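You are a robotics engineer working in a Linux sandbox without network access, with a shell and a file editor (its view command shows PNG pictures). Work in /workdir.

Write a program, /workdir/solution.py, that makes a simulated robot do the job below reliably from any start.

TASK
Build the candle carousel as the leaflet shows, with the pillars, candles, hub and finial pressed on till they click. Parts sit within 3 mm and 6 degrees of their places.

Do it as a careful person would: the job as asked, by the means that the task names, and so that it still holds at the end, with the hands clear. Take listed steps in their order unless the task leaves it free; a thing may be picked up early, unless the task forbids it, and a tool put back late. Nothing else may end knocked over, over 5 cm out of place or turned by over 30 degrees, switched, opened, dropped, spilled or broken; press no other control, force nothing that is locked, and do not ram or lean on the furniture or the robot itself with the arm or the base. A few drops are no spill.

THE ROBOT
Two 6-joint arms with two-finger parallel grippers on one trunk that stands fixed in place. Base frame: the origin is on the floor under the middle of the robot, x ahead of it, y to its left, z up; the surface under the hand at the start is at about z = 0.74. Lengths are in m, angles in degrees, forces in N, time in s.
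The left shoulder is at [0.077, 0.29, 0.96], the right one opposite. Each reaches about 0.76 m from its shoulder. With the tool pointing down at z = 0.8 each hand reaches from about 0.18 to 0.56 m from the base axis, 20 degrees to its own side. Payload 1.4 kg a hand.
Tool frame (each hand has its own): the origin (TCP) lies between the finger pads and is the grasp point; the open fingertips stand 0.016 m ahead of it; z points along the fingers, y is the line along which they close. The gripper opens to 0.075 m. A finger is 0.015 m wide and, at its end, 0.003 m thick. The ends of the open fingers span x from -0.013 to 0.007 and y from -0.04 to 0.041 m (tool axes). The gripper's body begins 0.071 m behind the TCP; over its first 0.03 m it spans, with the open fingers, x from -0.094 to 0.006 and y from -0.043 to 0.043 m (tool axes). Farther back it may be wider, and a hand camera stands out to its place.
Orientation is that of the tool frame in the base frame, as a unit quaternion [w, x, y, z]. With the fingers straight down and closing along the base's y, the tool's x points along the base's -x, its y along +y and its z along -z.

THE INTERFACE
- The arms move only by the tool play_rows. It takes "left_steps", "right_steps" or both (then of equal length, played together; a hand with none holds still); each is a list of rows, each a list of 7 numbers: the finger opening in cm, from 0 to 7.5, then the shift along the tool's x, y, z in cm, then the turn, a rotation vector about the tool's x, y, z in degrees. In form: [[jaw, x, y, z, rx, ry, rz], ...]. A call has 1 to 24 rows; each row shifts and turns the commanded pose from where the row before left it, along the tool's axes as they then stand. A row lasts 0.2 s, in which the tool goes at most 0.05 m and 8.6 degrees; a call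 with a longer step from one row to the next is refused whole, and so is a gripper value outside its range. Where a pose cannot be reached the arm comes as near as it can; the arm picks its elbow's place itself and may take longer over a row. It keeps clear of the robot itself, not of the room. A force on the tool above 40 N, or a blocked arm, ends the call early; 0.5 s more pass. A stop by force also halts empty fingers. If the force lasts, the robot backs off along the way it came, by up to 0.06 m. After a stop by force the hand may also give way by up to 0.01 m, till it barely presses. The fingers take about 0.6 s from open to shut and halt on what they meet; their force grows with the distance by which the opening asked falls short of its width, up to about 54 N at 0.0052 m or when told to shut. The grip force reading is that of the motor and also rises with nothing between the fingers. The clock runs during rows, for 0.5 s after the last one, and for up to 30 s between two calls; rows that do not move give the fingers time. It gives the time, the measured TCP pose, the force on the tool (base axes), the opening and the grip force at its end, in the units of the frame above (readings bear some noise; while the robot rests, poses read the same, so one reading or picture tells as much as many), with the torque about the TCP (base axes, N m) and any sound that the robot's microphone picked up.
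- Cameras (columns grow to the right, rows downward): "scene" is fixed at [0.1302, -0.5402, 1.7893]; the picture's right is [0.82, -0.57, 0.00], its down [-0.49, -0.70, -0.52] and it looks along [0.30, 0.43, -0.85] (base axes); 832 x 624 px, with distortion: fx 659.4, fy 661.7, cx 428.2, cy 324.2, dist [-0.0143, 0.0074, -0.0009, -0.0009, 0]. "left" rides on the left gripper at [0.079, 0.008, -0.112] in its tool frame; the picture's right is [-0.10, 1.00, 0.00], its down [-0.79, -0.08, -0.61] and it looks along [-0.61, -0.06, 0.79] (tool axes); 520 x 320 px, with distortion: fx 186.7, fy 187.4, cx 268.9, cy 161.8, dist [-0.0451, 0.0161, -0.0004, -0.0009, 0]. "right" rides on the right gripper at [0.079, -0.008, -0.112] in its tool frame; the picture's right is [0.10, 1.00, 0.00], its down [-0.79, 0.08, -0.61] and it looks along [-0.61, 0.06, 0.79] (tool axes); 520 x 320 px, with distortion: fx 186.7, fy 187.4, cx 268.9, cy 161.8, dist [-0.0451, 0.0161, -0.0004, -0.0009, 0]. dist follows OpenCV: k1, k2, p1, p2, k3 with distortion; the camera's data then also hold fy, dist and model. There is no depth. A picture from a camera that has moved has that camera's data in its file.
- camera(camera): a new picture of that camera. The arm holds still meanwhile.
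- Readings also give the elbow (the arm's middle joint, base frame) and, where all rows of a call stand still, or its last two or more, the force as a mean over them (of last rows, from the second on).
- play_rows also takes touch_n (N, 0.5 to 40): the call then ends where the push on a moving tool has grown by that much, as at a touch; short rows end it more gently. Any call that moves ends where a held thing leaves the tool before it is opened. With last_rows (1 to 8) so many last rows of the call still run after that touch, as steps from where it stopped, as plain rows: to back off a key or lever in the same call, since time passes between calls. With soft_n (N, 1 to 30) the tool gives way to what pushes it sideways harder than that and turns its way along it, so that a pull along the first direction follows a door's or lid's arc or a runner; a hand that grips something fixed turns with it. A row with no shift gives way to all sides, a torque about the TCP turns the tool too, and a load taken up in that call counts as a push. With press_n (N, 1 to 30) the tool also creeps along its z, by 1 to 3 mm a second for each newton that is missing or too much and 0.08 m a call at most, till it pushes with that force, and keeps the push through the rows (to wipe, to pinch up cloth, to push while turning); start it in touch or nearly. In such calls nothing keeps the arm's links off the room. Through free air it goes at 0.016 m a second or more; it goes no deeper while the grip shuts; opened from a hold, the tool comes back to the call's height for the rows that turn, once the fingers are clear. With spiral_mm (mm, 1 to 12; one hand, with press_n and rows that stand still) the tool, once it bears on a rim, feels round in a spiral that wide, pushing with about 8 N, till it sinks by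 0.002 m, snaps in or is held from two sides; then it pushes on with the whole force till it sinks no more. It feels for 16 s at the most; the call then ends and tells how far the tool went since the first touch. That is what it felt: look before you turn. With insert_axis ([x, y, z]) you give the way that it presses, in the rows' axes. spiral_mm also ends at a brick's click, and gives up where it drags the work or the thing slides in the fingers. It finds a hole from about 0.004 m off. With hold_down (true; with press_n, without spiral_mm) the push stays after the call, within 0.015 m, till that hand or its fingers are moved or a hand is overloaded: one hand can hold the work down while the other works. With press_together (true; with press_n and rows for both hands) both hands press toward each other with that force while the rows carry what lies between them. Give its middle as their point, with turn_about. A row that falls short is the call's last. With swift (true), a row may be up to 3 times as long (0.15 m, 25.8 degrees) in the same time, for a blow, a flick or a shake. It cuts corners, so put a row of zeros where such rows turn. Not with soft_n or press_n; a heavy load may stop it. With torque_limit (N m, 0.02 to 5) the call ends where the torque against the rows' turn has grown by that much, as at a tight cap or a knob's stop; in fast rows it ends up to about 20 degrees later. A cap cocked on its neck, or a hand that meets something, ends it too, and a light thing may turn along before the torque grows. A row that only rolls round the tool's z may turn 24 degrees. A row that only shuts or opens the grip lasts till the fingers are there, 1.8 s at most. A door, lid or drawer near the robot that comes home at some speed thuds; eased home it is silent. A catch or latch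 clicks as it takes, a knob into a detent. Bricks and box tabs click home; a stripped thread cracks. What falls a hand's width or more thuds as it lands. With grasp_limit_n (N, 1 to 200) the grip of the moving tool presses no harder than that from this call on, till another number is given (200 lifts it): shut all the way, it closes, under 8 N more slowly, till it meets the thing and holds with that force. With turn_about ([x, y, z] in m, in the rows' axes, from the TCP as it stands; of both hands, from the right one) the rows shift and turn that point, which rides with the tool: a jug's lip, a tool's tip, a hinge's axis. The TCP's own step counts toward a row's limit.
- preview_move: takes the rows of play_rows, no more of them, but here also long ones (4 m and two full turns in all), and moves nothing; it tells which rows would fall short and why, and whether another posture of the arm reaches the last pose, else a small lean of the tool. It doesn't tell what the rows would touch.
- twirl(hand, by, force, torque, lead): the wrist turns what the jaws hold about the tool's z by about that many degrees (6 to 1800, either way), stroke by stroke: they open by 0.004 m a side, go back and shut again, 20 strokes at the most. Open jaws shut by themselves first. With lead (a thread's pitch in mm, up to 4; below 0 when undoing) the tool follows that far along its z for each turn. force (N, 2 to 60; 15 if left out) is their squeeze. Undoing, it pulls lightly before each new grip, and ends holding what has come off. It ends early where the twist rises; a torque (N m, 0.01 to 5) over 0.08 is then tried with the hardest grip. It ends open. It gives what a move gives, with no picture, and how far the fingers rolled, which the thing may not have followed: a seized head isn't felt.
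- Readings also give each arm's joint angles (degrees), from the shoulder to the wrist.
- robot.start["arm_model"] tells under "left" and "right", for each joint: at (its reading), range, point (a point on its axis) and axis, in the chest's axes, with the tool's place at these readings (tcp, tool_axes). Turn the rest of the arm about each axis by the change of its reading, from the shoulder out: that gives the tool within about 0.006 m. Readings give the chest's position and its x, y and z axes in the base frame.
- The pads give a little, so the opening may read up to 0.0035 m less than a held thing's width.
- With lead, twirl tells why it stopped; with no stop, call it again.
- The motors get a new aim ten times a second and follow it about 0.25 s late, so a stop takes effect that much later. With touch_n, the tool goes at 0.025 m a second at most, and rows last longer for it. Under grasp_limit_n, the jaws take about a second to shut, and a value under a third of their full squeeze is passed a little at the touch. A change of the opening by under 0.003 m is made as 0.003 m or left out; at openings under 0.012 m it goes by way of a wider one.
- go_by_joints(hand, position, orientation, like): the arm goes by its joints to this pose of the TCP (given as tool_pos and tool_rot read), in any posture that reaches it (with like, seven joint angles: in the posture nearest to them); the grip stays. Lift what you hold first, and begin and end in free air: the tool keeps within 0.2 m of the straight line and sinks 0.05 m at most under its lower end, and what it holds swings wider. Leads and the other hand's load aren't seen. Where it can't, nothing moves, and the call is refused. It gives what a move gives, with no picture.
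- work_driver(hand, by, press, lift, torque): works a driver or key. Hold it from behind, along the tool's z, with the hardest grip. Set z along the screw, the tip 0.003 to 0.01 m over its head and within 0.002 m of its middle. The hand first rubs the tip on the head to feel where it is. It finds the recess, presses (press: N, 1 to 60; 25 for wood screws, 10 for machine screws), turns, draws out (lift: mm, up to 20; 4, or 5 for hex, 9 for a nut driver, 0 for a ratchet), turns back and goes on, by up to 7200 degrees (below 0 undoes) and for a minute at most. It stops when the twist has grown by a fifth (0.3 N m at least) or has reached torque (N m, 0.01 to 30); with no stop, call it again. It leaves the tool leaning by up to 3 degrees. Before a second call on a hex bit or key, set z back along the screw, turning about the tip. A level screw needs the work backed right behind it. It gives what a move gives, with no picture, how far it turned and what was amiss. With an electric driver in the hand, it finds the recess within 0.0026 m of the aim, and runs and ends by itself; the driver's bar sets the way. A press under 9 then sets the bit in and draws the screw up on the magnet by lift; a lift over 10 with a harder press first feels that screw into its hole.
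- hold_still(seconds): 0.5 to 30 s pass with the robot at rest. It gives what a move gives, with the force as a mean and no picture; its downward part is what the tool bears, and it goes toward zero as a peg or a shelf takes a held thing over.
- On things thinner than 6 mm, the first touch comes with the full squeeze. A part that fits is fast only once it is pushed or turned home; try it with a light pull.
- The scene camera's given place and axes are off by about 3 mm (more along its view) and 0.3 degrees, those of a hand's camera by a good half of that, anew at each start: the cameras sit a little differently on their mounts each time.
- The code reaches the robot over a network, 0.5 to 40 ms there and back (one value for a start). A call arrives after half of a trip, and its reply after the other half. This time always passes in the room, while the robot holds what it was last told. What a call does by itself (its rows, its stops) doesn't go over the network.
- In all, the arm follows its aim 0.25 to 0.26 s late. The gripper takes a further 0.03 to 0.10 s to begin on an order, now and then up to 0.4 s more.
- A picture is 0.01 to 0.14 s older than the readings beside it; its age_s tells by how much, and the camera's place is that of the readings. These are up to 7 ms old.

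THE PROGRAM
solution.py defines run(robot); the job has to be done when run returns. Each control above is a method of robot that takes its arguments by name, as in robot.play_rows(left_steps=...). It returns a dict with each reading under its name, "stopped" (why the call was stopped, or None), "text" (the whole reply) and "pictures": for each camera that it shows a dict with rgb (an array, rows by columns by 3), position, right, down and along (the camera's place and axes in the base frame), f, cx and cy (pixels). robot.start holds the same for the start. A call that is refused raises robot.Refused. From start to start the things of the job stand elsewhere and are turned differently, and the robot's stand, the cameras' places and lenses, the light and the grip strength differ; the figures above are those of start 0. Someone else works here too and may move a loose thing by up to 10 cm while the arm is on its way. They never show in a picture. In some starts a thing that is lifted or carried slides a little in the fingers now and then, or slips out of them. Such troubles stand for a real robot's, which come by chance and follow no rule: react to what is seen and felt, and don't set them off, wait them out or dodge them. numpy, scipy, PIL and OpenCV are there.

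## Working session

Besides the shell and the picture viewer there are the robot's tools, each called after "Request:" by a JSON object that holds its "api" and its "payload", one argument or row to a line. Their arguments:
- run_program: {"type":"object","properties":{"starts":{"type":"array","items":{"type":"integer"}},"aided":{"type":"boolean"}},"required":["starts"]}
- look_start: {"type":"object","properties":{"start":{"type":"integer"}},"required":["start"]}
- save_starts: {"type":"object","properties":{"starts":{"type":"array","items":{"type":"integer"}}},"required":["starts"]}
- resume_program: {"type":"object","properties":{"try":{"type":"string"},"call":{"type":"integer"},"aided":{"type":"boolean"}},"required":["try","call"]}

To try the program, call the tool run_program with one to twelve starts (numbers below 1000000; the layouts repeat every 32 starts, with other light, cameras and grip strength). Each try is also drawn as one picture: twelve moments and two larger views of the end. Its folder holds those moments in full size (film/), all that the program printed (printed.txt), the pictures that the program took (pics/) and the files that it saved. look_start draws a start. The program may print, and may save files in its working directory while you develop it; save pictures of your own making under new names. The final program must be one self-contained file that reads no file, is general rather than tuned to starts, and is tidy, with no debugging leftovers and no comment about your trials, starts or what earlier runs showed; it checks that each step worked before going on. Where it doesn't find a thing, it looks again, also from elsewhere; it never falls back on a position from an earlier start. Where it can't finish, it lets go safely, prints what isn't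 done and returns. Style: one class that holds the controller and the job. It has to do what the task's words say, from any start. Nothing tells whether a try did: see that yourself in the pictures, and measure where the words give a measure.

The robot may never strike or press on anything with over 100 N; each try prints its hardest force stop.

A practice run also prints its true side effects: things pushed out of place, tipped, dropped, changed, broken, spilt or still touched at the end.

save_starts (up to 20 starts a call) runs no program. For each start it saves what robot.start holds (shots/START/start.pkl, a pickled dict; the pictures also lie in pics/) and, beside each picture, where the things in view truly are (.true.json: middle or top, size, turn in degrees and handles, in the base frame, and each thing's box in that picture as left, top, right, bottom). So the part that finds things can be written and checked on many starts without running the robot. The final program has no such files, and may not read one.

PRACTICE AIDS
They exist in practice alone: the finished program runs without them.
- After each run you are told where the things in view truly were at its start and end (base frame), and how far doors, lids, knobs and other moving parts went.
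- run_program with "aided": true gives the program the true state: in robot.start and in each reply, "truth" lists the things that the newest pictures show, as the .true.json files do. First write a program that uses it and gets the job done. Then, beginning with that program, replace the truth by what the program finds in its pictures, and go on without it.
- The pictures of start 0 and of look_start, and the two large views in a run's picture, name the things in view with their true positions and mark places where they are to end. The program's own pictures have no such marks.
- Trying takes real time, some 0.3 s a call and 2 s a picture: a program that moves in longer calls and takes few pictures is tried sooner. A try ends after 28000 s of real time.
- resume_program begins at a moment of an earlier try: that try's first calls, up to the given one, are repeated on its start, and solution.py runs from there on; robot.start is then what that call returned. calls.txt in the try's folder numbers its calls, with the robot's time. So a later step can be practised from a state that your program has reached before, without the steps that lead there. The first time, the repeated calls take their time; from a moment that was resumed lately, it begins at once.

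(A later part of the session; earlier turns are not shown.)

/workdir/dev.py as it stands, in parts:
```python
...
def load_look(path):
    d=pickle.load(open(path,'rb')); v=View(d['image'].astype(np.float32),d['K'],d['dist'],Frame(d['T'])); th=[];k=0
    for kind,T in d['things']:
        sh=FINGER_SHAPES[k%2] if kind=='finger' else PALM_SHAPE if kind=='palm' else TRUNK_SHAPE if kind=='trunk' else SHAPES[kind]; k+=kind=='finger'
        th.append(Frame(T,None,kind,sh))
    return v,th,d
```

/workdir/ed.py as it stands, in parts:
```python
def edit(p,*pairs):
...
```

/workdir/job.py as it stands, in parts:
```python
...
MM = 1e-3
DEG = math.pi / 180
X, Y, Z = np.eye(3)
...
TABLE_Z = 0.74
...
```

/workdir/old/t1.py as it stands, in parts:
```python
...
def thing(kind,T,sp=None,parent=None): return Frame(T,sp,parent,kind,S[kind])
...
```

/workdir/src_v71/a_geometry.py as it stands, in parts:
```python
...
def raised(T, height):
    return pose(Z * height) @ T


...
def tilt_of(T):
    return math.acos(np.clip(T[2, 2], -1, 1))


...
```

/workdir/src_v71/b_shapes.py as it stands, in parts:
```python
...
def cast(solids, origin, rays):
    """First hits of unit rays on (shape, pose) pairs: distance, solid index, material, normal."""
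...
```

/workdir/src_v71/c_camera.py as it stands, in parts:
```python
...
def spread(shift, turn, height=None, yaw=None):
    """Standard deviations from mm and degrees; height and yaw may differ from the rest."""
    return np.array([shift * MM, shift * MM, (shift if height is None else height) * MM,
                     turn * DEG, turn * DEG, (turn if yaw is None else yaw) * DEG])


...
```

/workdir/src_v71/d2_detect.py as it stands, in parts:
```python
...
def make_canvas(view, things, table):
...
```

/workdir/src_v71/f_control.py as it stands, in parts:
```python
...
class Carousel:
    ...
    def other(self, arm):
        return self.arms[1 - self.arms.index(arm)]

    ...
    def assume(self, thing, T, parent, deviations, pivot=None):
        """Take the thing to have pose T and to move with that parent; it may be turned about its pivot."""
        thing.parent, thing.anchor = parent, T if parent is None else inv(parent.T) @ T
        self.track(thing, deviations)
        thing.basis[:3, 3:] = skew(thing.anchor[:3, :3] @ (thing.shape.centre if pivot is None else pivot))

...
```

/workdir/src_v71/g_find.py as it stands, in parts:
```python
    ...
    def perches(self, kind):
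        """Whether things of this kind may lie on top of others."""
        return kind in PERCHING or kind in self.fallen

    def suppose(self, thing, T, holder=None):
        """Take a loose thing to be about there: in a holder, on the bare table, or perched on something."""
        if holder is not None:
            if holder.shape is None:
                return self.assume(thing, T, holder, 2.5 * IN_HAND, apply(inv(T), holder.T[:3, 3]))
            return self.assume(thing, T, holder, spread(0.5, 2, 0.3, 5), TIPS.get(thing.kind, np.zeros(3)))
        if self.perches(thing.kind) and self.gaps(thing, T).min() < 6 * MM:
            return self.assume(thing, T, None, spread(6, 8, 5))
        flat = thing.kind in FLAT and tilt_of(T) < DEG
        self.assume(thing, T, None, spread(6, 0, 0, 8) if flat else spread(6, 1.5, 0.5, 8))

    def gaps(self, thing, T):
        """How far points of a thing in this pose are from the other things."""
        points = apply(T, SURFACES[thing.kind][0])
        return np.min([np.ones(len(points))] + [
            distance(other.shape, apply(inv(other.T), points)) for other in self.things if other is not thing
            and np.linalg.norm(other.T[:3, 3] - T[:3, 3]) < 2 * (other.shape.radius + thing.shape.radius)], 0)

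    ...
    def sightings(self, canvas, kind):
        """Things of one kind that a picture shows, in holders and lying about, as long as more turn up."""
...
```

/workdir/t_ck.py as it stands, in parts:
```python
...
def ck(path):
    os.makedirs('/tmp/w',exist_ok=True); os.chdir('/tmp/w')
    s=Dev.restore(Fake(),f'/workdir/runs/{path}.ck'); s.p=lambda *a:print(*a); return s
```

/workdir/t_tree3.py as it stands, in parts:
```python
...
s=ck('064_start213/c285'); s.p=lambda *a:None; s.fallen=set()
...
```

```bash
cd /workdir && sed -n 640,665p runs/071_start234/log.txt | cut -c1-330; echo; sed -n 325,352p runs/071_start220/log.txt | cut -c1-260; echo; sed -n 670,700p runs/071_start220/log.txt | cut -c1-260
```

```text
[1188]    down 12 -0.3,-1.1,2.7/0.0 1.1,-0.2,0.8/0.0 1.0,0.6,-2.2/0.0 0.1,0.5,-5.3/0.0 0.4,0.0,-7.8/0.0 0.9,-0.3,-8.8/0.0 -0.3,-0.5,-10.9/0.0
[1188]    home [-0.4 -0.4  1.1] [0.2 0.3 0.3] soft 3.9
[1190]    push 2.5 [ 1.   0.3 -1.4] 0
[1193] LOOK 204 left moved [ 0.3  0.5 -0.2  0.1  0.   0.1] 1.06s 
[1193]    RELEASED vane 0.74/79 [ 0.6  0.1 -0.4] tilt 2.8

[1193] CHECKPOINT c816 call 816 real 1501 robot 814
[1193]    STEP finial
[1193] LOOK 205 scene moved [ 0. -0.  0.  0.  0.  0.] 0.63s yoke 0.34/72 vane 0.48/58 cand 0.00/19 vane 0.37/86
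[1193]    DOUBT base 0.57/220 0.11 0.63 [428.5 149.9 740.5]
[1193]    MOVE finial right cost 10.2 from [ 433.1 -246.1  748.5] to ('table', array([ 444.9, -191.1,  740. ])) grip [ 0.  0. 20.] [-0.6  0.  -0.8]    [0. 1. 0.]
[1210] LOOK 206 right moved [ 0.9  0.6  0.   0.4 -0.2 -0.2] 1.11s turn 0.51/78 cand 0.44/19
[1210]    confirm finial 0.66/41 True [ 0.1 -0.2 -0.1] [ 0.1 -0.1  0.1]
[1212] LOOK 207 right moved [-0.3  0.7 -0.3 -0.   0.   0.3] 0.82s turn 0.50/68 fini 0.51/32
[1214] HELD UP stopped in row 1 (right hand): the force on the tool passed its limit at 40 N (the readings are from after the stop); the commanded pose is now the measured one stops so far: 1, the hardest at 40 N | stopped in row 1 (right hand): the force on the tool passed its limit at 40 N (the readings are from after the stop
[1214]    TROUBLE the right arm was stopped

[1214] CHECKPOINT c827 call 827 real 1520 robot 824
[1214]    STEP finial
[1214] LOOK 208 scene moved [-0. -0.  0.  0. -0.  0.] 1.10s 
[1214]    MOVE finial right cost 10.4 from [ 433.1 -246.4  748.3] to ('table', array([ 444.9, -191.1,  740. ])) grip [ 0.  0. 20.] [-0.6  0.  -0.8]    [0. 1. 0.]
[1224] LOOK 209 right moved [ 0.  -0.  -0.8  0.2  0.  -0.3] 0.95s 
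[1224]    confirm finial 0.73/32 True [ 0.  -0.1 -0. ] [ 0. -0.  0.]
[1227] LOOK 210 right moved [ 0.  -0.1  0.2 -0.1 -0.1  0.1] 0.67s 
[1228]    shut 17.5 18.6 [-0.1 -0.4  0.7]
[1230] LOOK 211 right moved [ 0.3 -0.3 -0.  -0.  -0.1 -0.1] 0.60s fini 0.77/26

[592]    down 9 0.4,0.4,2.1/0.0 -0.2,0.6,-2.8/0.0 -0.0,0.4,-8.2/0.0
[594] LOOK 102 right moved [-0.6  1.1  0.1  0.1 -0.2  0.2] 0.77s yoke 0.76/166
[594]    load 0.76/166
[601]  play r 1  at [417.9 -47.2 911.1] w 29.1 heard: pop
[602]  play r 1  at [418.4 -47.  909.9] w 29.1 heard: snap
[602]    down 12 -0.2,-0.5,3.1/0.0 -0.7,0.6,0.2/0.0 1.0,-0.1,-1.6/0.0 0.6,0.6,-2.2/0.0 -1.0,0.3,-5.1/0.8 -0.3,0.5,-6.2/0.4 -0.1,0.4,-8.4/0.4
[602]    home [-0.1  0.4  1.4] [-0.1  0.4  0.1] soft 4.2
[605] LOOK 103 right moved [ 0.1  0.3  0.6  0.1 -0.   0.1] 1.04s 
[605]    RELEASED yoke 0.76/205 [ 0.3 -0.1  0.2] tilt 0.1

[605] CHECKPOINT c430 call 430 real 733 robot 427
[605]    STEP hub
[605] LOOK 104 scene moved [ 0.1 -0.   0.   0.   0.   0. ] 1.26s cand 0.52/20
[605]    MOVE hub right cost 1.0 from [243.6 129.9 739.7] to ('turntable', array([438.3,  -0.9, 931.1])) grip [ 0.  0. 20.] [ 0.5  0.  -0.9]    [0. 1. 0.]
[612] LOOK 105 right moved [ 0.9 -0.1  0.3  0.2  0.  -0.2] 0.40s 
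[612]    confirm hub 0.78/179 True [-0.   0.1  0.1] [ 0.  0. -0.]
[613]  play r 6  at [242.8 107.8 803. ] w 70.2 right hand out of reach, approached as far as the arm can: row 1 (row 1: the arm would meet the robot's body; short by 0.005 m and 0.0 degrees)
[613] LOOK 106 right moved [0.  0.1 0.1 0.  0.  0. ] 1.46s 
[615]  play r 6  at [242.7 107.9 803.1] w 70.2 right hand out of reach, approached as far as the arm can: row 1 (row 1: the arm would meet the robot's body; short by 0.006 m and 0.0 degrees)
[615]  play r 6  at [242.7 107.9 803. ] w 70.2 right hand out of reach, approached as far as the arm can: row 1 (row 1: the arm would meet the robot's body; short by 0.006 m and 0.0 degrees)
[616]  play r 6  at [242.7 107.9 803. ] w 70.2 right hand out of reach, approached as far as the arm can: row 1 (row 1: the arm would meet the robot's body; short by 0.005 m and 0.0 degrees)
[617]  play r 6  at [242.7 107.9 803. ] w 70.2 right hand out of reach, approached as far as the arm can: row 1 (row 1: the arm would meet the robot's body; short by 0.006 m and 0.0 degrees)
[618]  play r 6  at [242.6 107.9 803. ] w 70.2 right hand out of reach, approached as far as the arm can: row 1 (row 1: the arm would meet the robot's body; short by 0.006 m and 0.0 degrees)
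[618]  play r 6  at [242.6 107.9 802.9] w 70.2 right hand out of reach, approached as far as the arm can: row 1 (row 1: the arm would meet the robot's body; short by 0.006 m and 0.0 degrees)
[618]    kept [  0.4  16.9 -38. ] [0.3, 0.0, 0.8]
[620]    TROUBLE something keeps the jaws from the hub

[620] CHECKPOINT c444 call 444 real 745 robot 435

[1220]    push 18 [-0.2  2.2 -0.4] 0
[1225]    push 22 [ 0.1  1.  -1. ] 0
[1230]    push 26 [ 0.6  0.5 -0.5] 0
[1232]    high 2.7
[1232]    pick finial [0.  0.  2.7 0.  0.  0. ] 0 3 2
[1232] LOOK 210 right moved [-0.2 -0.1  0.2  0.3 -0.  -0. ] 1.08s yoke 0.53/234 vane 0.53/228
[1232]    RELEASED finial 0.76/31 [-0.   0.1  3.1] tilt 0.5

[1232] CHECKPOINT c828 call 828 real 1530 robot 885
[1232]    STEP None
[1232] LOOK 211 scene moved [ 0. -0.  0.  0.  0.  0.] 1.34s hub 0.50/44 fini 0.46/29 bloc 0.48/32
[1232]    DOUBT block 0.48/32 0.06 1.00 [ 340.  -441.2  740.1]
[1232]    REPRESS finial [438.6  -1.3 963.3] 8 1 1 3.1
[1246] LOOK 212 left moved [-0.  -0.5  0.1 -0.  -0.2 -0.1] 0.65s hub 0.53/51 yoke 0.51/142 vane 0.47/47
[1246]    confirm finial 0.61/36 True [-0.2 -0.2  0.1] [ 0.4 -0.1 -0.1]
[1248] LOOK 213 left moved [-0.6 -0.9  0.6 -0.1 -0.  -0.1] 0.91s 
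[1251]    shut 17.7 18.6 [ 0.6 -0.3  0.2]
[1251]    home [-0.1 -0.3  3. ] [ 0.2  0.8 -0. ] soft 6.4
[1256]  play l 23 {'firm': True} at [429.3   0.8 990.9] w 17.4 heard: snap
[1256]    push 18 [-1.6 -0.2 -0.4] 1
[1258]    high 2.5
[1258]    pick finial [0.  0.  2.5 0.  0.  0. ] 0 2 0
[1258] LOOK 214 left moved [ 0.4  0.3 -0.5  0.2 -0.1  0.2] 0.55s yoke 0.53/142
[1258]    RELEASED finial 0.60/39 [0.  0.  2.8] tilt 0.1

[1258] CHECKPOINT c842 call 842 real 1555 robot 905
[1258]    STEP None
[1258] LOOK 215 scene moved [-0. -0.  0.  0. -0.  0.] 0.57s yoke 0.51/23
[1263] LOOK 216 left moved [-0.5 -1.   0.7  0.  -0.1 -0.3] 0.72s yoke 0.48/229
[1274] LOOK 217 right moved [ 0.2 -0.2  1.5  0.2 -0.2 -0.1] 0.55s pill 0.36/70
[1274]    INSPECT hub -0.2 pil -0.0 can -0.2 van 1.0 tre 0.7 tre 0.8 yok 0.0 tur -0.2 van 0.4 can 1.2 pil -0.1 tre 0.6 pil 0.1 fin 2.5 can -0.8 van 0.7 van 0.8 van 0.9 van 0.2
```

```bash
cd /workdir && cat src/f_control.py
```

```text
from e_body import *
# ---------------------------------------------------------------- the controller and the job

TOUCHING = np.array([20, 20, 7.5])     # force readings that the joints' friction does not explain
MOST_LEAD = 0.228                    # of the command over the tool, beyond which the arm counts as blocked
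SHUTTING = 6.0                       # seconds in which wide jaws come down and close gently on a vane
POKE, REGRIP = 60 * DEG, 4.0     # the rotor's turn by one poke, and the cost of gripping anew
RISKS = ((150 * DEG, 2), (80 * DEG, 7))     # of laying a vane where it would stray if it crept round so far
NEAR = 0.25                          # how far a part may be from another and still be in a hand's way
SURVEY = ((0.22, 0.12), (0.1, 0.1), (0.12, 0.44), (0.36, 0.42))     # from the table's near edge and to the side
KIT = {"leaflet": 1, "base": 1, "tray": 1, "rack": 1, "yoke": 1, "turntable": 1, "block": 1, "hub": 1, "pillar": 3,
       "candle": 3, "vane": 6, "tree": 3, "finial": 1}


class Trouble(Exception):
    """A step that did not work as planned."""


@dataclass(eq=False)
class Arm:
    name: str
    foot: np.ndarray
    hand: Frame                 # anchored at the reading
    camera: Frame
    fingers: list
    command: np.ndarray
    jaw: float = WIDE
    opening: float = WIDE
    joints: np.ndarray = None
    force: np.ndarray = None
    load: Frame = None
    wish: Place = None          # where the load is to go
    sure: bool = True           # how the load sits


@dataclass(order=True)
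class Sighting:
    """A pose that a picture suggests for a thing, with the share of its edges that are seen there."""
    merit: float = 0
    share: float = 0
    T: np.ndarray = field(default=None, compare=False)
    holder: Frame = field(default=None, compare=False)
    size: int = field(default=0, compare=False)
    hits: float = field(default=0, compare=False)


@dataclass
class Station:
    """A place for a part after a turn of the rotor, with the cost and the tool's pose there by arm and grip."""
    place: Place
    turn: float
    penalty: float
    costs: np.ndarray
    tools: np.ndarray


@dataclass(eq=False)
class Move:
    """One carry of a part to a place, after a turn of the rotor, or a touch with a fingertip.

    `hold` is the tool's pose: for a carry in the part's frame, for a touch in the room.
    """
    cost: float = np.inf
    part: Frame = None
    arm: Arm = None
    grip: Grip = None
    hold: np.ndarray = None
    place: Place = None
    turn: float = 0.0

    def __lt__(self, other):
        return self.cost < other.cost


class Carousel:
    """Finds the kit's parts, builds the carousel from them and checks each step."""

    def __init__(self, robot):
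        self.robot = robot
        self.state, self.covariance, self.used = np.zeros(330), np.zeros((330, 330)), 0
        self.things, self.robot_parts = [], [Frame(pose(), None, "trunk", TRUNK_SHAPE)]
        self.snaps, self.pops = 0, 0
        self.arms = [self.make_arm(name, robot.start) for name in HANDS]
        self.scene = self.track(Frame(camera_pose(robot.start["pictures"]["scene"])), spread(3, 0.3, 4))
        self.casts = {name: table_colour(picture["rgb"]) for name, picture in robot.start["pictures"].items()}
        self.kit = [Frame(pose(), None, kind, SHAPES[kind]) for kind, count in KIT.items() for _ in range(count)]
        self.table, self.rng = np.array([(0.35, -0.5), (0.8, 0.6)]), np.random.default_rng(0)
        self.tried = []
        self.probe, self.fallen, self.restless, self.served, self.homes = Frame(pose()), set(), set(), set(), set()
        self.pressings, self.patience, self.setbacks, self.attempt, self.failures = {}, 40, 0, pose(), []
        self.surveyed, self.inspected, self.time, self.rates = False, False, robot.start["t"], {}
        self.seats = {kind: [Place(self.first(host), at, depth, force) for at in poses]
                      for kind, (host, poses, depth, force) in SEATS.items()}
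        self.read(robot.start)

    def first(self, kind):
        return next(thing for thing in self.kit if thing.kind == kind)

    def riders(self, thing):
        """The thing and the known things that move with it."""
        return [rider for rider in self.things if any(frame is thing for frame, _, _ in lineage(rider))]

    def other(self, arm):
        return self.arms[1 - self.arms.index(arm)]

    def make_arm(self, name, start):
        reading = tool_pose(start, name)
        hand = self.track(Frame(reading), ARM_SPREAD)
        hand.error[6:10] = SAG
        camera = self.track(Frame(inv(reading) @ camera_pose(start["pictures"][name]), hand), spread(1.8, 0.2))
        fingers = [Frame(pose(), hand, "finger", shape) for shape in FINGER_SHAPES]
        self.robot_parts += fingers + [Frame(pose(), hand, "palm", PALM_SHAPE)]
        foot = np.add(start["chest position"], start["arm_model"][name]["point"][0])
        return Arm(name, foot, hand, camera, fingers, reading)

    # ------------------------------------------------------------ the joint estimate

    def track(self, frame, deviations):
        """Let the frame's error start afresh at zero with these standard deviations."""
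        if not len(frame.rows):
            frame.rows = np.arange(self.used, self.used + len(deviations))
            frame.error, frame.basis = self.state[self.used:self.used + len(deviations)], np.eye(6, len(deviations))
            self.used += len(deviations)
        frame.error[:] = self.covariance[frame.rows] = self.covariance[:, frame.rows] = 0
        self.loosen(frame, deviations)
        return frame

    def loosen(self, frame, deviations):
        self.covariance[frame.rows, frame.rows] += deviations ** 2

    def assume(self, thing, T, parent, deviations, pivot=None):
        """Take the thing to have pose T and to move with that parent; it may be turned about its pivot."""
        thing.parent, thing.anchor = parent, T if parent is None else inv(parent.T) @ T
        self.track(thing, deviations)
        thing.basis[:3, 3:] = skew(thing.anchor[:3, :3] @ (thing.shape.centre if pivot is None else pivot))

    def doubt(self, frame):
        """Standard deviations of the frame's pose in its parent."""
        return np.sqrt(np.diag(frame.basis @ self.covariance[np.ix_(frame.rows, frame.rows)] @ frame.basis.T))

    def fit(self, view, wanted, free, reaches, prior=None):
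        """Move the free frames till the wanted things' outlines lie on the picture's edges.

        Returns the outlines, and the rows and information with which `learn` narrows the covariance.
        """
        rows = np.concatenate([frame.rows for frame in free])
        prior = self.state.copy() if prior is None else prior
        spread_of, found, information = self.covariance[np.ix_(rows, rows)], [], np.zeros((len(rows), len(rows)))
        for stage, reach in enumerate(reaches):
            if stage % 2 == 0:
                found = outlines(view, wanted, self.things + self.robot_parts, reach=reach)
            for _ in range(2 if found else 0):
                rates, offsets, trust = edge_equations(found, free, reach)
                drift = (self.state - prior)[rows]
                offsets = offsets + rates @ drift
                for scale in (reach, 0.5 * reach, max(0.6, 0.3 * reach)):
                    weight = trust / (1 + ((offsets - rates @ drift) / scale) ** 2) ** 2 / max(1, reach / 2) ** 2
                    information = rates.T @ (rates * weight[:, None])
                    gain = np.linalg.solve(np.eye(len(rows)) + information @ spread_of, rates.T @ (weight * offsets))
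                    drift = spread_of @ gain
                self.state[:] = prior + self.covariance[:, rows] @ gain
        for outline in found:
            match(outline, 1.5)
        return found, (rows, information)

    def learn(self, rows, information):
        columns = self.covariance[:, rows]
        self.covariance -= columns @ np.linalg.solve(np.eye(len(rows)) + information @ columns[rows],
                                                     information) @ columns.T
        self.covariance = (self.covariance + self.covariance.T) / 2

    # ------------------------------------------------------------ moving

    def read(self, reply):
        """Take over the time and the readings of both arms."""
        self.rates = {vane: rate for vane, rate in self.rates.items() if vane in self.adrift()}
        self.creep(reply["t"] - self.time)
        self.time = reply["t"]
        for arm in self.arms:
            joints = np.delete(reply[arm.name + "_joint angles"], 2) * DEG
            if arm.joints is not None:
                rows, kept = arm.hand.rows[-6:], math.exp(-np.linalg.norm(joints - arm.joints) / (25 * DEG))
                self.state[rows] *= kept
                self.covariance[rows] *= kept
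                self.covariance[:, rows] *= kept
                self.covariance[rows, rows] += (1 - kept ** 2) * SLACK ** 2
            arm.joints, arm.opening, arm.force = joints, reply[arm.name + "_opening"], reply[arm.name + "_ft_force"]
            arm.hand.anchor, arm.hand.basis = tool_pose(reply, arm.name), error_basis(arm, joints)
            for finger, sign in zip(arm.fingers, (1, -1)):
                finger.anchor = pose(sign * arm.opening / 2 * Y)

    def adrift(self):
        """The vanes on the table that have moved lately and may go on creeping."""
        return [vane for vane in self.loose("vane") if vane in self.restless and not vane.parent]

    def creep(self, seconds):
        """Take the creeping vanes to go on for so long."""
        for vane, rate in self.rates.items():
            vane.anchor = crept(vane.anchor, rate * seconds)

    def play(self, arm, targets, firm=False, **options):
        """Command the tool through these poses, one row each where they are near enough.

        Tells whether the arm could follow; a stop by force is a trouble unless the move is meant to be firm.
        """
        targets = [T for start, end in zip([arm.command, *targets], targets) for T in line(start, end, 0.048)]
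        for first in range(0, len(targets), 24):
            rows, command = [], arm.command
            for T in targets[first:first + 24]:
                step = inv(command) @ T
                row = np.r_[100 * arm.jaw, 100 * step[:3, 3], rotvec(step[:3, :3]) / DEG].round(2)
                command = command @ pose(row[1:4] / 100, rot(row[4:] * DEG))
                rows.append(row.tolist())
            try:
                reply = self.robot.play_rows(**{arm.name + "_steps": rows}, **options)
            except self.robot.Refused as refusal:
                raise Trouble(f"a move was refused: {refusal}") from refusal
            self.read(reply)
            heard = "".join(reply["text"].split("heard:")[1:])
            self.snaps += heard.count("snap") + heard.count("click")
            self.pops += heard.count("pop")
            held_up = reply["stopped"] or "out of reach" in reply["text"]
            arm.command = self.halted(arm, reply["text"]) if held_up else command
            if arm.load and arm.opening < EMPTY:
                raise Trouble(f"the {arm.load.kind} slipped out")
            if reply["stopped"] and not firm:
                raise Trouble(f"the {arm.name} arm was stopped")
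            if held_up:
                return False
        return True

    def halted(self, arm, text):
        """Where the command stands once a move is cut short; a wrist joint may truly end before the command does."""
        q = arm.joints.copy()
        for k in range(3, 6):
            if f"joint {k + 1} at its end" in text:
                q[k] = JOINT_RANGE[k, int(q[k] > JOINT_RANGE[k].mean())]
        return linkage(arm, q)[2] @ inv(linkage(arm, arm.joints)[2]) @ arm.hand.anchor

    def pause(self, seconds):
        self.read(self.robot.hold_still(seconds=seconds))

    def glide(self, arm, goal, stride=0.012, **options):
        """Move the tool straight to a true pose."""
        return self.play(arm, line(arm.command, reading_for(arm, goal), stride), **options)

    def set_jaw(self, arm, jaw, **options):
        arm.jaw = min(jaw, WIDE)
        self.play(arm, [arm.command], firm=True, **options)

    def settle(self, arm, goal, across, along):
        """Creep to a true pose despite friction, unless something is in the way."""
        for _ in range(6):
            miss = gap(arm.hand.T, goal)
            if np.linalg.norm(miss[:2]) < across and abs(miss[2]) < along or (np.abs(arm.force) > TOUCHING).any():
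                break
            self.play(arm, line(arm.command, nudged(arm.command, miss * (1, 1, 0.8, 0.5, 0.5, 0.5)), 0.006))

    def rotor(self):
        """The built-in things that turn with the turntable."""
        return [thing for thing in self.riders(self.first("turntable")) if thing.seat]

    def turning(self, turn):
        """The motion of the rotor when it is turned so far."""
        axle = self.seats["turntable"][0].T
        return axle @ spin(turn) @ inv(axle)

    def solids(self, *ignored, turn=0.0):
        """What an arm has to keep clear of, also as it would stand after a turn of the rotor."""
        rotor, motion = self.rotor() if turn else (), self.turning(turn)
        return [(TRUNK, pose())] + [(thing.shape, motion @ thing.T if thing in rotor else thing.T)
                                    for thing in self.things if thing not in ignored]

    def room(self, arm, q, balls, solids):
        """The arm's clearance from the solids and from the other arm in each of these postures."""
        other = self.other(arm)
        centres, radii = body_balls(arm, q, balls)
        theirs, their_radii = body_balls(other, other.joints[None], BULK)
        ours, our_radii = body_balls(arm, q, BULK)
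        apart = np.linalg.norm(ours[:, :, None] - theirs[0], axis=-1) - our_radii[:, None] - their_radii
        return np.minimum(clearance(centres, radii, solids), apart.min((1, 2)))

    def route(self, arm, goal):
        """A clear way to a true pose, as postures with their clearances."""
        balls = np.vstack([hand_balls(arm.opening), load_balls(arm.load)]) if arm.load else hand_balls(arm.jaw)
        solids, start = self.solids(arm.load), arm.hand.T
        (first, last), (_, slack) = joints_for(arm, np.array([start, goal]))
        if slack < -5 * DEG:
            raise Trouble(f"out of the {arm.name} arm's reach")
        ends = self.room(arm, np.array([first, last]), balls, solids)
        for batch, plans in enumerate(via_postures(arm, start, goal, self.rng)):
            paths = [posture_path(arm, [first, *vias, last]) for vias in plans]
            rooms = np.split(self.room(arm, np.vstack([q for q, _ in paths]), balls, solids),
                             np.cumsum([len(q) for q, _ in paths])[:-1])
            options = []
            for (q, travelled), room in zip(paths, rooms):
                away = np.maximum(np.array([travelled, travelled[-1] - travelled]) - 0.06, 0)
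                needed = (np.minimum(ends - 2 * MM, 0.8 * ends)[:, None] + 0.15 * away).min(0)
                if (room >= np.minimum(needed, (14 - batch) * MM)).all():
                    tight = max((np.minimum(needed, 28 * MM) - room).max(), 0) / MM
                    options.append(((np.diff(travelled) / stride_for(room[1:])).sum() + 2 * tight, q, travelled, room))
            if options:
                return min(options, key=lambda option: option[0])[1:]
        raise Trouble(f"no clear way for the {arm.name} arm")

    def travel(self, arm, goal):
        """Move to a true pose around whatever stands in the way, slowly where there is little room."""
        for _ in range(3):
            q, travelled, room = self.route(arm, goal)
            stride = np.minimum(stride_for(room), 0.012 + 0.4 * np.minimum(travelled, travelled[-1] - travelled))
            clock = np.r_[0, np.cumsum(np.diff(travelled) / np.minimum(stride[1:], stride[:-1]))]
            ticks = np.linspace(0, clock[-1], math.ceil(clock[-1] + 0.01) + 1)[1:]
            q = np.stack([np.interp(ticks, clock, column) for column in q.T], 1)
            if self.play(arm, list(reading_for(arm, linkage(arm, q)[2]))):
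                lag = gap(arm.command, arm.hand.anchor)
                if np.linalg.norm(lag[:3]) > 25 * MM:
                    self.glide(arm, raised(arm.hand.T, HOVER), firm=True)
                    raise Trouble(f"the {arm.name} arm has met something")
                arm.command = nudged(arm.command, lag * (0.3, 0.3, 0.45, 0.3, 0.3, 0.3))
                return
            if np.linalg.norm(gap(arm.hand.T, goal) * (1, 1, 1, 0.1, 0.1, 0.1)) < 15 * MM:
                return
        raise Trouble(f"the {arm.name} arm falls short")

    def park(self, arm):
        if np.abs(arm.joints - PARKED).max() > 10 * DEG:
            self.travel(arm, linkage(arm, PARKED)[2])

    def withdraw(self, arm, jaw):
        """Draw the hand back, if need be, to where its jaws can go to this opening without touching anything."""
        here = arm.hand.T
        tools = np.array([here, backed(here), raised(backed(here), HOVER), linkage(arm, PARKED)[2]])
        q, slack = joints_for(arm, tools)
        balls = np.vstack([hand_balls(opening) for opening in np.linspace(arm.opening, jaw, 4)])
        free = self.room(arm, q, balls, self.solids()) > 12 * MM
        if not free[0]:
            self.note("withdraw", free, slack / DEG)
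            self.travel(arm, tools[np.r_[free[:-1] & (slack[:-1] > 3 * DEG), True].argmax()])

    # ------------------------------------------------------------ looking

    def picture(self, arm=None):
        name, camera = (arm.name, arm.camera) if arm else ("scene", self.scene)
        return make_view(self.robot.camera(camera=name)["pictures"][name], camera, self.casts[name])

    def look(self, arm=None):
        return self.align(self.picture(arm))

    def align(self, view):
        """Bring the estimate into line with a picture."""
        arm, prior = next((arm for arm in self.arms if arm.camera is view.camera), None), self.state.copy()
        wanted = self.things + (arm.fingers if arm and not arm.load else [])
        free = list({frame: 0 for end in wanted + [view.camera] for frame, _, _ in lineage(end) if len(frame.rows)})
        for thing in self.things:
            self.loosen(thing, spread(4, 0, 0, 2) if thing in self.adrift() else spread(0.1, 0.05, 0.03))
        unsure = self.doubt(arm.hand)[3:].max() / DEG if arm else 0
        if unsure > 0.6:
            fixed = [thing for thing in wanted if thing.parent is not arm.hand and thing not in self.adrift()]
            turn = best_turn(view, outlines(view, fixed, self.things + self.robot_parts, 6, 8), min(6, 2.5 * unsure))
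            nudge = gap(arm.hand.T, view.T @ pose(R=rot(turn)) @ inv(arm.camera.local))
            pull = self.covariance[:, arm.hand.rows] @ arm.hand.basis.T
            self.state += pull @ np.linalg.solve(arm.hand.basis @ pull[arm.hand.rows], nudge)
        found, evidence = self.fit(view, wanted, free, (6, 4, 3, 2, 1.5) if unsure > 0.6 else (4, 3, 2, 1.5), prior)
        self.learn(*evidence)
        view.cache["found"] = found
        return view

    def pick(self, view, thing, anchors, bias=0, marks=None):
        """Give a thing the anchor at which a picture shows most edges of the marks, by default of all that it bears."""
        merits = []
        for thing.anchor in anchors:
            found = outlines(view, marks or self.riders(thing), self.things + self.robot_parts)
            for outline in found:
                match(outline, 2)
            merits.append(sum((o.trust * np.exp(-(o.offsets / 2.5) ** 2) - 0.3).sum() for o in found))
        merits[0] += bias
        thing.anchor = anchors[np.argmax(merits)]
        self.note("pick", thing.kind, gap(anchors[0], thing.anchor) / np.repeat([MM, DEG], 3), bias, int(max(merits) - merits[0]), int(max(merits) - np.median(merits)))

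    def find_spin(self, view, thing, most, bias=0, marks=None):
        """Spin a thing by the angle up to `most` that fits a picture best."""
        self.pick(view, thing, thing.anchor @ spin(np.r_[0, np.arange(-most, most + 0.01, 3 * DEG)]), bias, marks)
        self.loosen(thing, spread(0, 0, 0, 3))
```

```bash
cd /workdir && export OMP_NUM_THREADS=1 && cat > /tmp/e.py <<'EOF'
from ed import edit
edit('g_find.py',
('''        if self.perches(thing.kind) and self.gaps(thing, T).min() < 6 * MM:
            return self.assume(thing, T, None, spread(6, 8, 5))
''','''        standing = thing.kind == "tree" and tilt_of(T) < 20 * DEG
        T = self.stood(thing, T) if standing else T
        if self.perches(thing.kind) and self.gaps(thing, T).min() < 6 * MM:
            return self.assume(thing, T, None, spread(6, 8, 0.5 if standing else 5))
'''),
('''    def gaps(self, thing, T):
''','''    def stood(self, thing, T):
        """The pose of an upright thing once it is set down on what lies under its foot."""
        above = T[:3, 3] + 15 * MM * Z
        (drop,), *_ = cast([(other.shape, other.T) for other in self.things if other is not thing], above, -Z[None])
        return raised(T, 15 * MM - min(drop, above[2] - TABLE_Z))

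    def gaps(self, thing, T):
'''))
EOF
cp /tmp/e.py ./e_tmp.py && python3 e_tmp.py && rm e_tmp.py && python3 build.py && cat > t_tree4.py <<'EOF'
from t_ck import *
run=sys.argv[1]; s=ck(run+'/'+sys.argv[2]); s.p=lambda *a:None; s.fallen=set()
ref=np.array(list(map(float,sys.argv[3].split(','))))
ims=[]
for n in map(int,sys.argv[4:]):
    v,th,d=load_look(f'/workdir/runs/{run}/looks/{n:03d}.pkl')
    s.things=[t for t in th if t.kind not in('finger','palm') and not(t.kind=='tree' and np.linalg.norm(t.T[:3,3]/MM-ref)<40)]
    s.robot_parts=[t for t in th if t.kind in('finger','palm')]
    s.tried=[]; canvas=make_canvas(v,s.things+s.robot_parts,s.table)
    for one in itertools.islice(s.sightings(canvas,'tree'),1): print('look',n,'sight',round(one.share,2),(one.T[:3,3]/MM).round(1),round(tilt_of(one.T)/DEG,1))
    for kind,share,count,ga,gs,area,h,T in s.tried:
        if np.linalg.norm(T[:3,3]/MM-ref)<40: print('    share %.2f/%d gain/area %.2f gain/size %.2f area %.0f'%(share,count,ga,gs,area),(T[:3,3]/MM).round(1),round(tilt_of(T)/DEG))
EOF
python3 t_tree4.py 071_start219 c185 218,-229,740 57 58 59; python3 t_tree3.py 2>&1 | tail -2
```

```text
look 57 sight 0.82 [ 219.9 -229.2  740. ] 4.0
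    share 0.62/57 gain/area 0.77 gain/size 0.77 area 742 [ 219.9 -229.2  740. ] 4
    share 0.51/56 gain/area 0.76 gain/size 0.76 area 740 [ 219.9 -229.2  740. ] 4
look 58 sight 0.81 [ 218.1 -229.3  740. ] 2.6
    share 0.58/57 gain/area 0.83 gain/size 0.83 area 708 [ 218.1 -229.3  740. ] 3
    share 0.62/55 gain/area 0.83 gain/size 0.83 area 711 [ 218.3 -229.2  740. ] 3
look 59 sight 0.82 [ 218.3 -229.7  740. ] 0.8
    share 0.70/56 gain/area 0.66 gain/size 0.66 area 870 [ 218.3 -229.7  740. ] 1
    share 0.64/59 gain/area 0.65 gain/size 0.65 area 876 [ 218.6 -229.4  740. ] 2
    h=max(i.shape[0] for i in ims);w=max(i.shape[1] for i in ims);rows=(len(ims)+cols-1)//cols
ValueError: max() iterable argument is empty
```

```bash
cd /workdir && sed -n 326,348p runs/071_start309/log.txt | cut -c1-250; echo; sed -n 148,175p runs/071_start234/log.txt | cut -c1-250
```

```text
[470]    MOVE tree right cost 11.9 from [ 165.4 -279.   748.9] to ('table', array([ 423. , -191.1,  755.3])) grip [ 0.  0. 30.] [ 0.9 -0.3 -0.3] askew turns 0.045 [0.4 0.9 0.1]
[470]    withdraw [False False False  True] [17.2  9.6 12.6 21.8]
[494] LOOK 87 right moved [ 0.3 -0.4 -0.   0.1  0.2 -0. ] 1.12s 
[494]    confirm tree 0.00/0 True [-0.  0.  0.] [0. 0. 0.]
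[496]  play r 6  at [ 193.8 -278.9  775.6] w 45.2 right hand out of reach, approached as far as the arm can: row 6 (row 6: the arm would meet the robot's body; short by 0.005 m and 0.0 degrees)
[496] LOOK 88 right moved [-0.   0.1 -0.1  0.   0.   0. ] 0.35s fing 0.00/22 fing 0.24/17
[497]  play r 1  at [ 193.6 -279.   775.6] w 45.2 right hand out of reach, approached as far as the arm can: row 1 (row 1: the arm would meet the robot's body; short by 0.003 m and 0.0 degrees)
[498]  play r 1  at [ 193.6 -279.   775.6] w 45.2 right hand out of reach, approached as far as the arm can: row 1 (row 1: the arm would meet the robot's body; short by 0.005 m and 0.0 degrees)
[498]  play r 1  at [ 193.5 -279.   775.5] w 45.2 right hand out of reach, approached as far as the arm can: row 1 (row 1: the arm would meet the robot's body; short by 0.004 m and 0.0 degrees)
[499]  play r 1  at [ 193.5 -279.   775.5] w 45.2 right hand out of reach, approached as far as the arm can: row 1 (row 1: the arm would meet the robot's body; short by 0.004 m and 0.0 degrees)
[500]  play r 1  at [ 193.5 -279.   775.5] w 45.2 right hand out of reach, approached as far as the arm can: row 1 (row 1: the arm would meet the robot's body; short by 0.004 m and 0.0 degrees)
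[501]  play r 1  at [ 193.6 -279.   775.5] w 45.2 right hand out of reach, approached as far as the arm can: row 1 (row 1: the arm would meet the robot's body; short by 0.004 m and 0.0 degrees)
[501]    kept [-0.5 -1.3 -5.1] [-0.7, 1.5, 0.2]
[502]    TROUBLE something keeps the jaws from the tree

[502] CHECKPOINT c308 call 308 real 662 robot 303
[502]    STEP tree
[502] LOOK 89 scene moved [ 0.1 -0.   0.   0.   0.  -0. ] 1.32s bloc 0.00/44 pill 0.21/43
[502]    DOUBT block 0.00/44 -0.01 0.67 [ 263.  -394.2  740.2]
[502]    DOUBT pillar 0.21/43 -0.00 0.97 [ 348.9 -275.3  749.4]
[502]    MOVE candle right cost 5.9 from [ 294.1 -280.1  746.1] to ('table', array([ 430.3, -255.9,  740. ])) grip [ 0.  0. 45.] [-0.3  0.  -0.9]    [0. 1. 0.]
[502]    withdraw [False False  True  True] [25.9 22.2 17.4 21.8]
[517] LOOK 90 right moved [ 0.7  0.5  0.  -0.1  0.1  0.2] 0.59s 

[219]    load 0.90/47
[219] LOOK 42 scene moved [ 0.  -0.1 -0.1  0.   0.   0. ] 3.26s 
[219]    DOUBT hub 0.58/73 0.31 1.00 [253.8 179.  740.1]
[225] LOOK 43 left moved [ 0.8  0.7 -0.4 -0.  -0.1  0.2] 0.76s 
[225]    RELEASED tree 0.86/58 [ 0.1  0.2 -0.4] tilt 0.3

[225] CHECKPOINT c143 call 143 real 322 robot 138
[225]    STEP tree
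[225] LOOK 44 scene moved [ 0.1 -0.1  0.1  0.   0.   0. ] 1.42s 
[225]    DOUBT hub 0.58/73 0.31 1.00 [253.8 179.  740.1]
[225]    MOVE tree left cost 3.6 from [248.7  49.6 755.3] to ('turntable', array([444.4, 179.8, 768.4])) grip [ 0.  0. 37.] [-0.8  0.  -0.6]    [0. 1. 0.]
[232] LOOK 45 left moved [ 0.1 -1.7  0.5 -0.2 -0.1 -0.1] 1.55s 
[232]    confirm tree 0.82/26 True [-0.1  0.  -0.2] [ 0.4 -0.  -0.1]
[234] LOOK 46 left moved [ 1.   0.6 -0.  -0.  -0.1  0.2] 0.66s 
[234]    kept [-0.8 -6.4 -0.2] [-3.1, 8.1, 10.7]
[236]    TROUBLE something keeps the jaws from the tree

[236] CHECKPOINT c150 call 150 real 338 robot 146
[236]    STEP tree
[236] LOOK 47 scene moved [ 0.2 -0.1  0.1  0.   0.   0. ] 1.44s 
[236]    MOVE tree left cost 6.6 from [248.6  49.7 755.1] to ('turntable', array([444.3, 179.8, 768.5])) grip [ 0.  0. 37.] [-0.8  0.  -0.6]    [0. 1. 0.]
[249] LOOK 48 left moved [-0.2  0.1 -0.1 -0.1  0.   0.1] 0.63s 
[249]    confirm tree 0.74/24 True [ 0.   0.  -0.1] [ 0.1 -0.  -0.1]
[251] LOOK 49 left moved [ 0.4 -0.1  0.1  0.  -0.1 -0. ] 0.37s 
[252]    shut 20.5 22.0 [-1.8  0.1  0.2]
[254] LOOK 50 left moved [-0.3 -0.  -0.6 -0.1  0.1  0. ] 0.34s tree 0.86/30
[254]    load 0.86/30
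[263] LOOK 51 left moved [ 0.4 -1.9  1.  -0.3 -0.1 -0. ] 1.36s tray 0.30/43 tree 0.54/59
```

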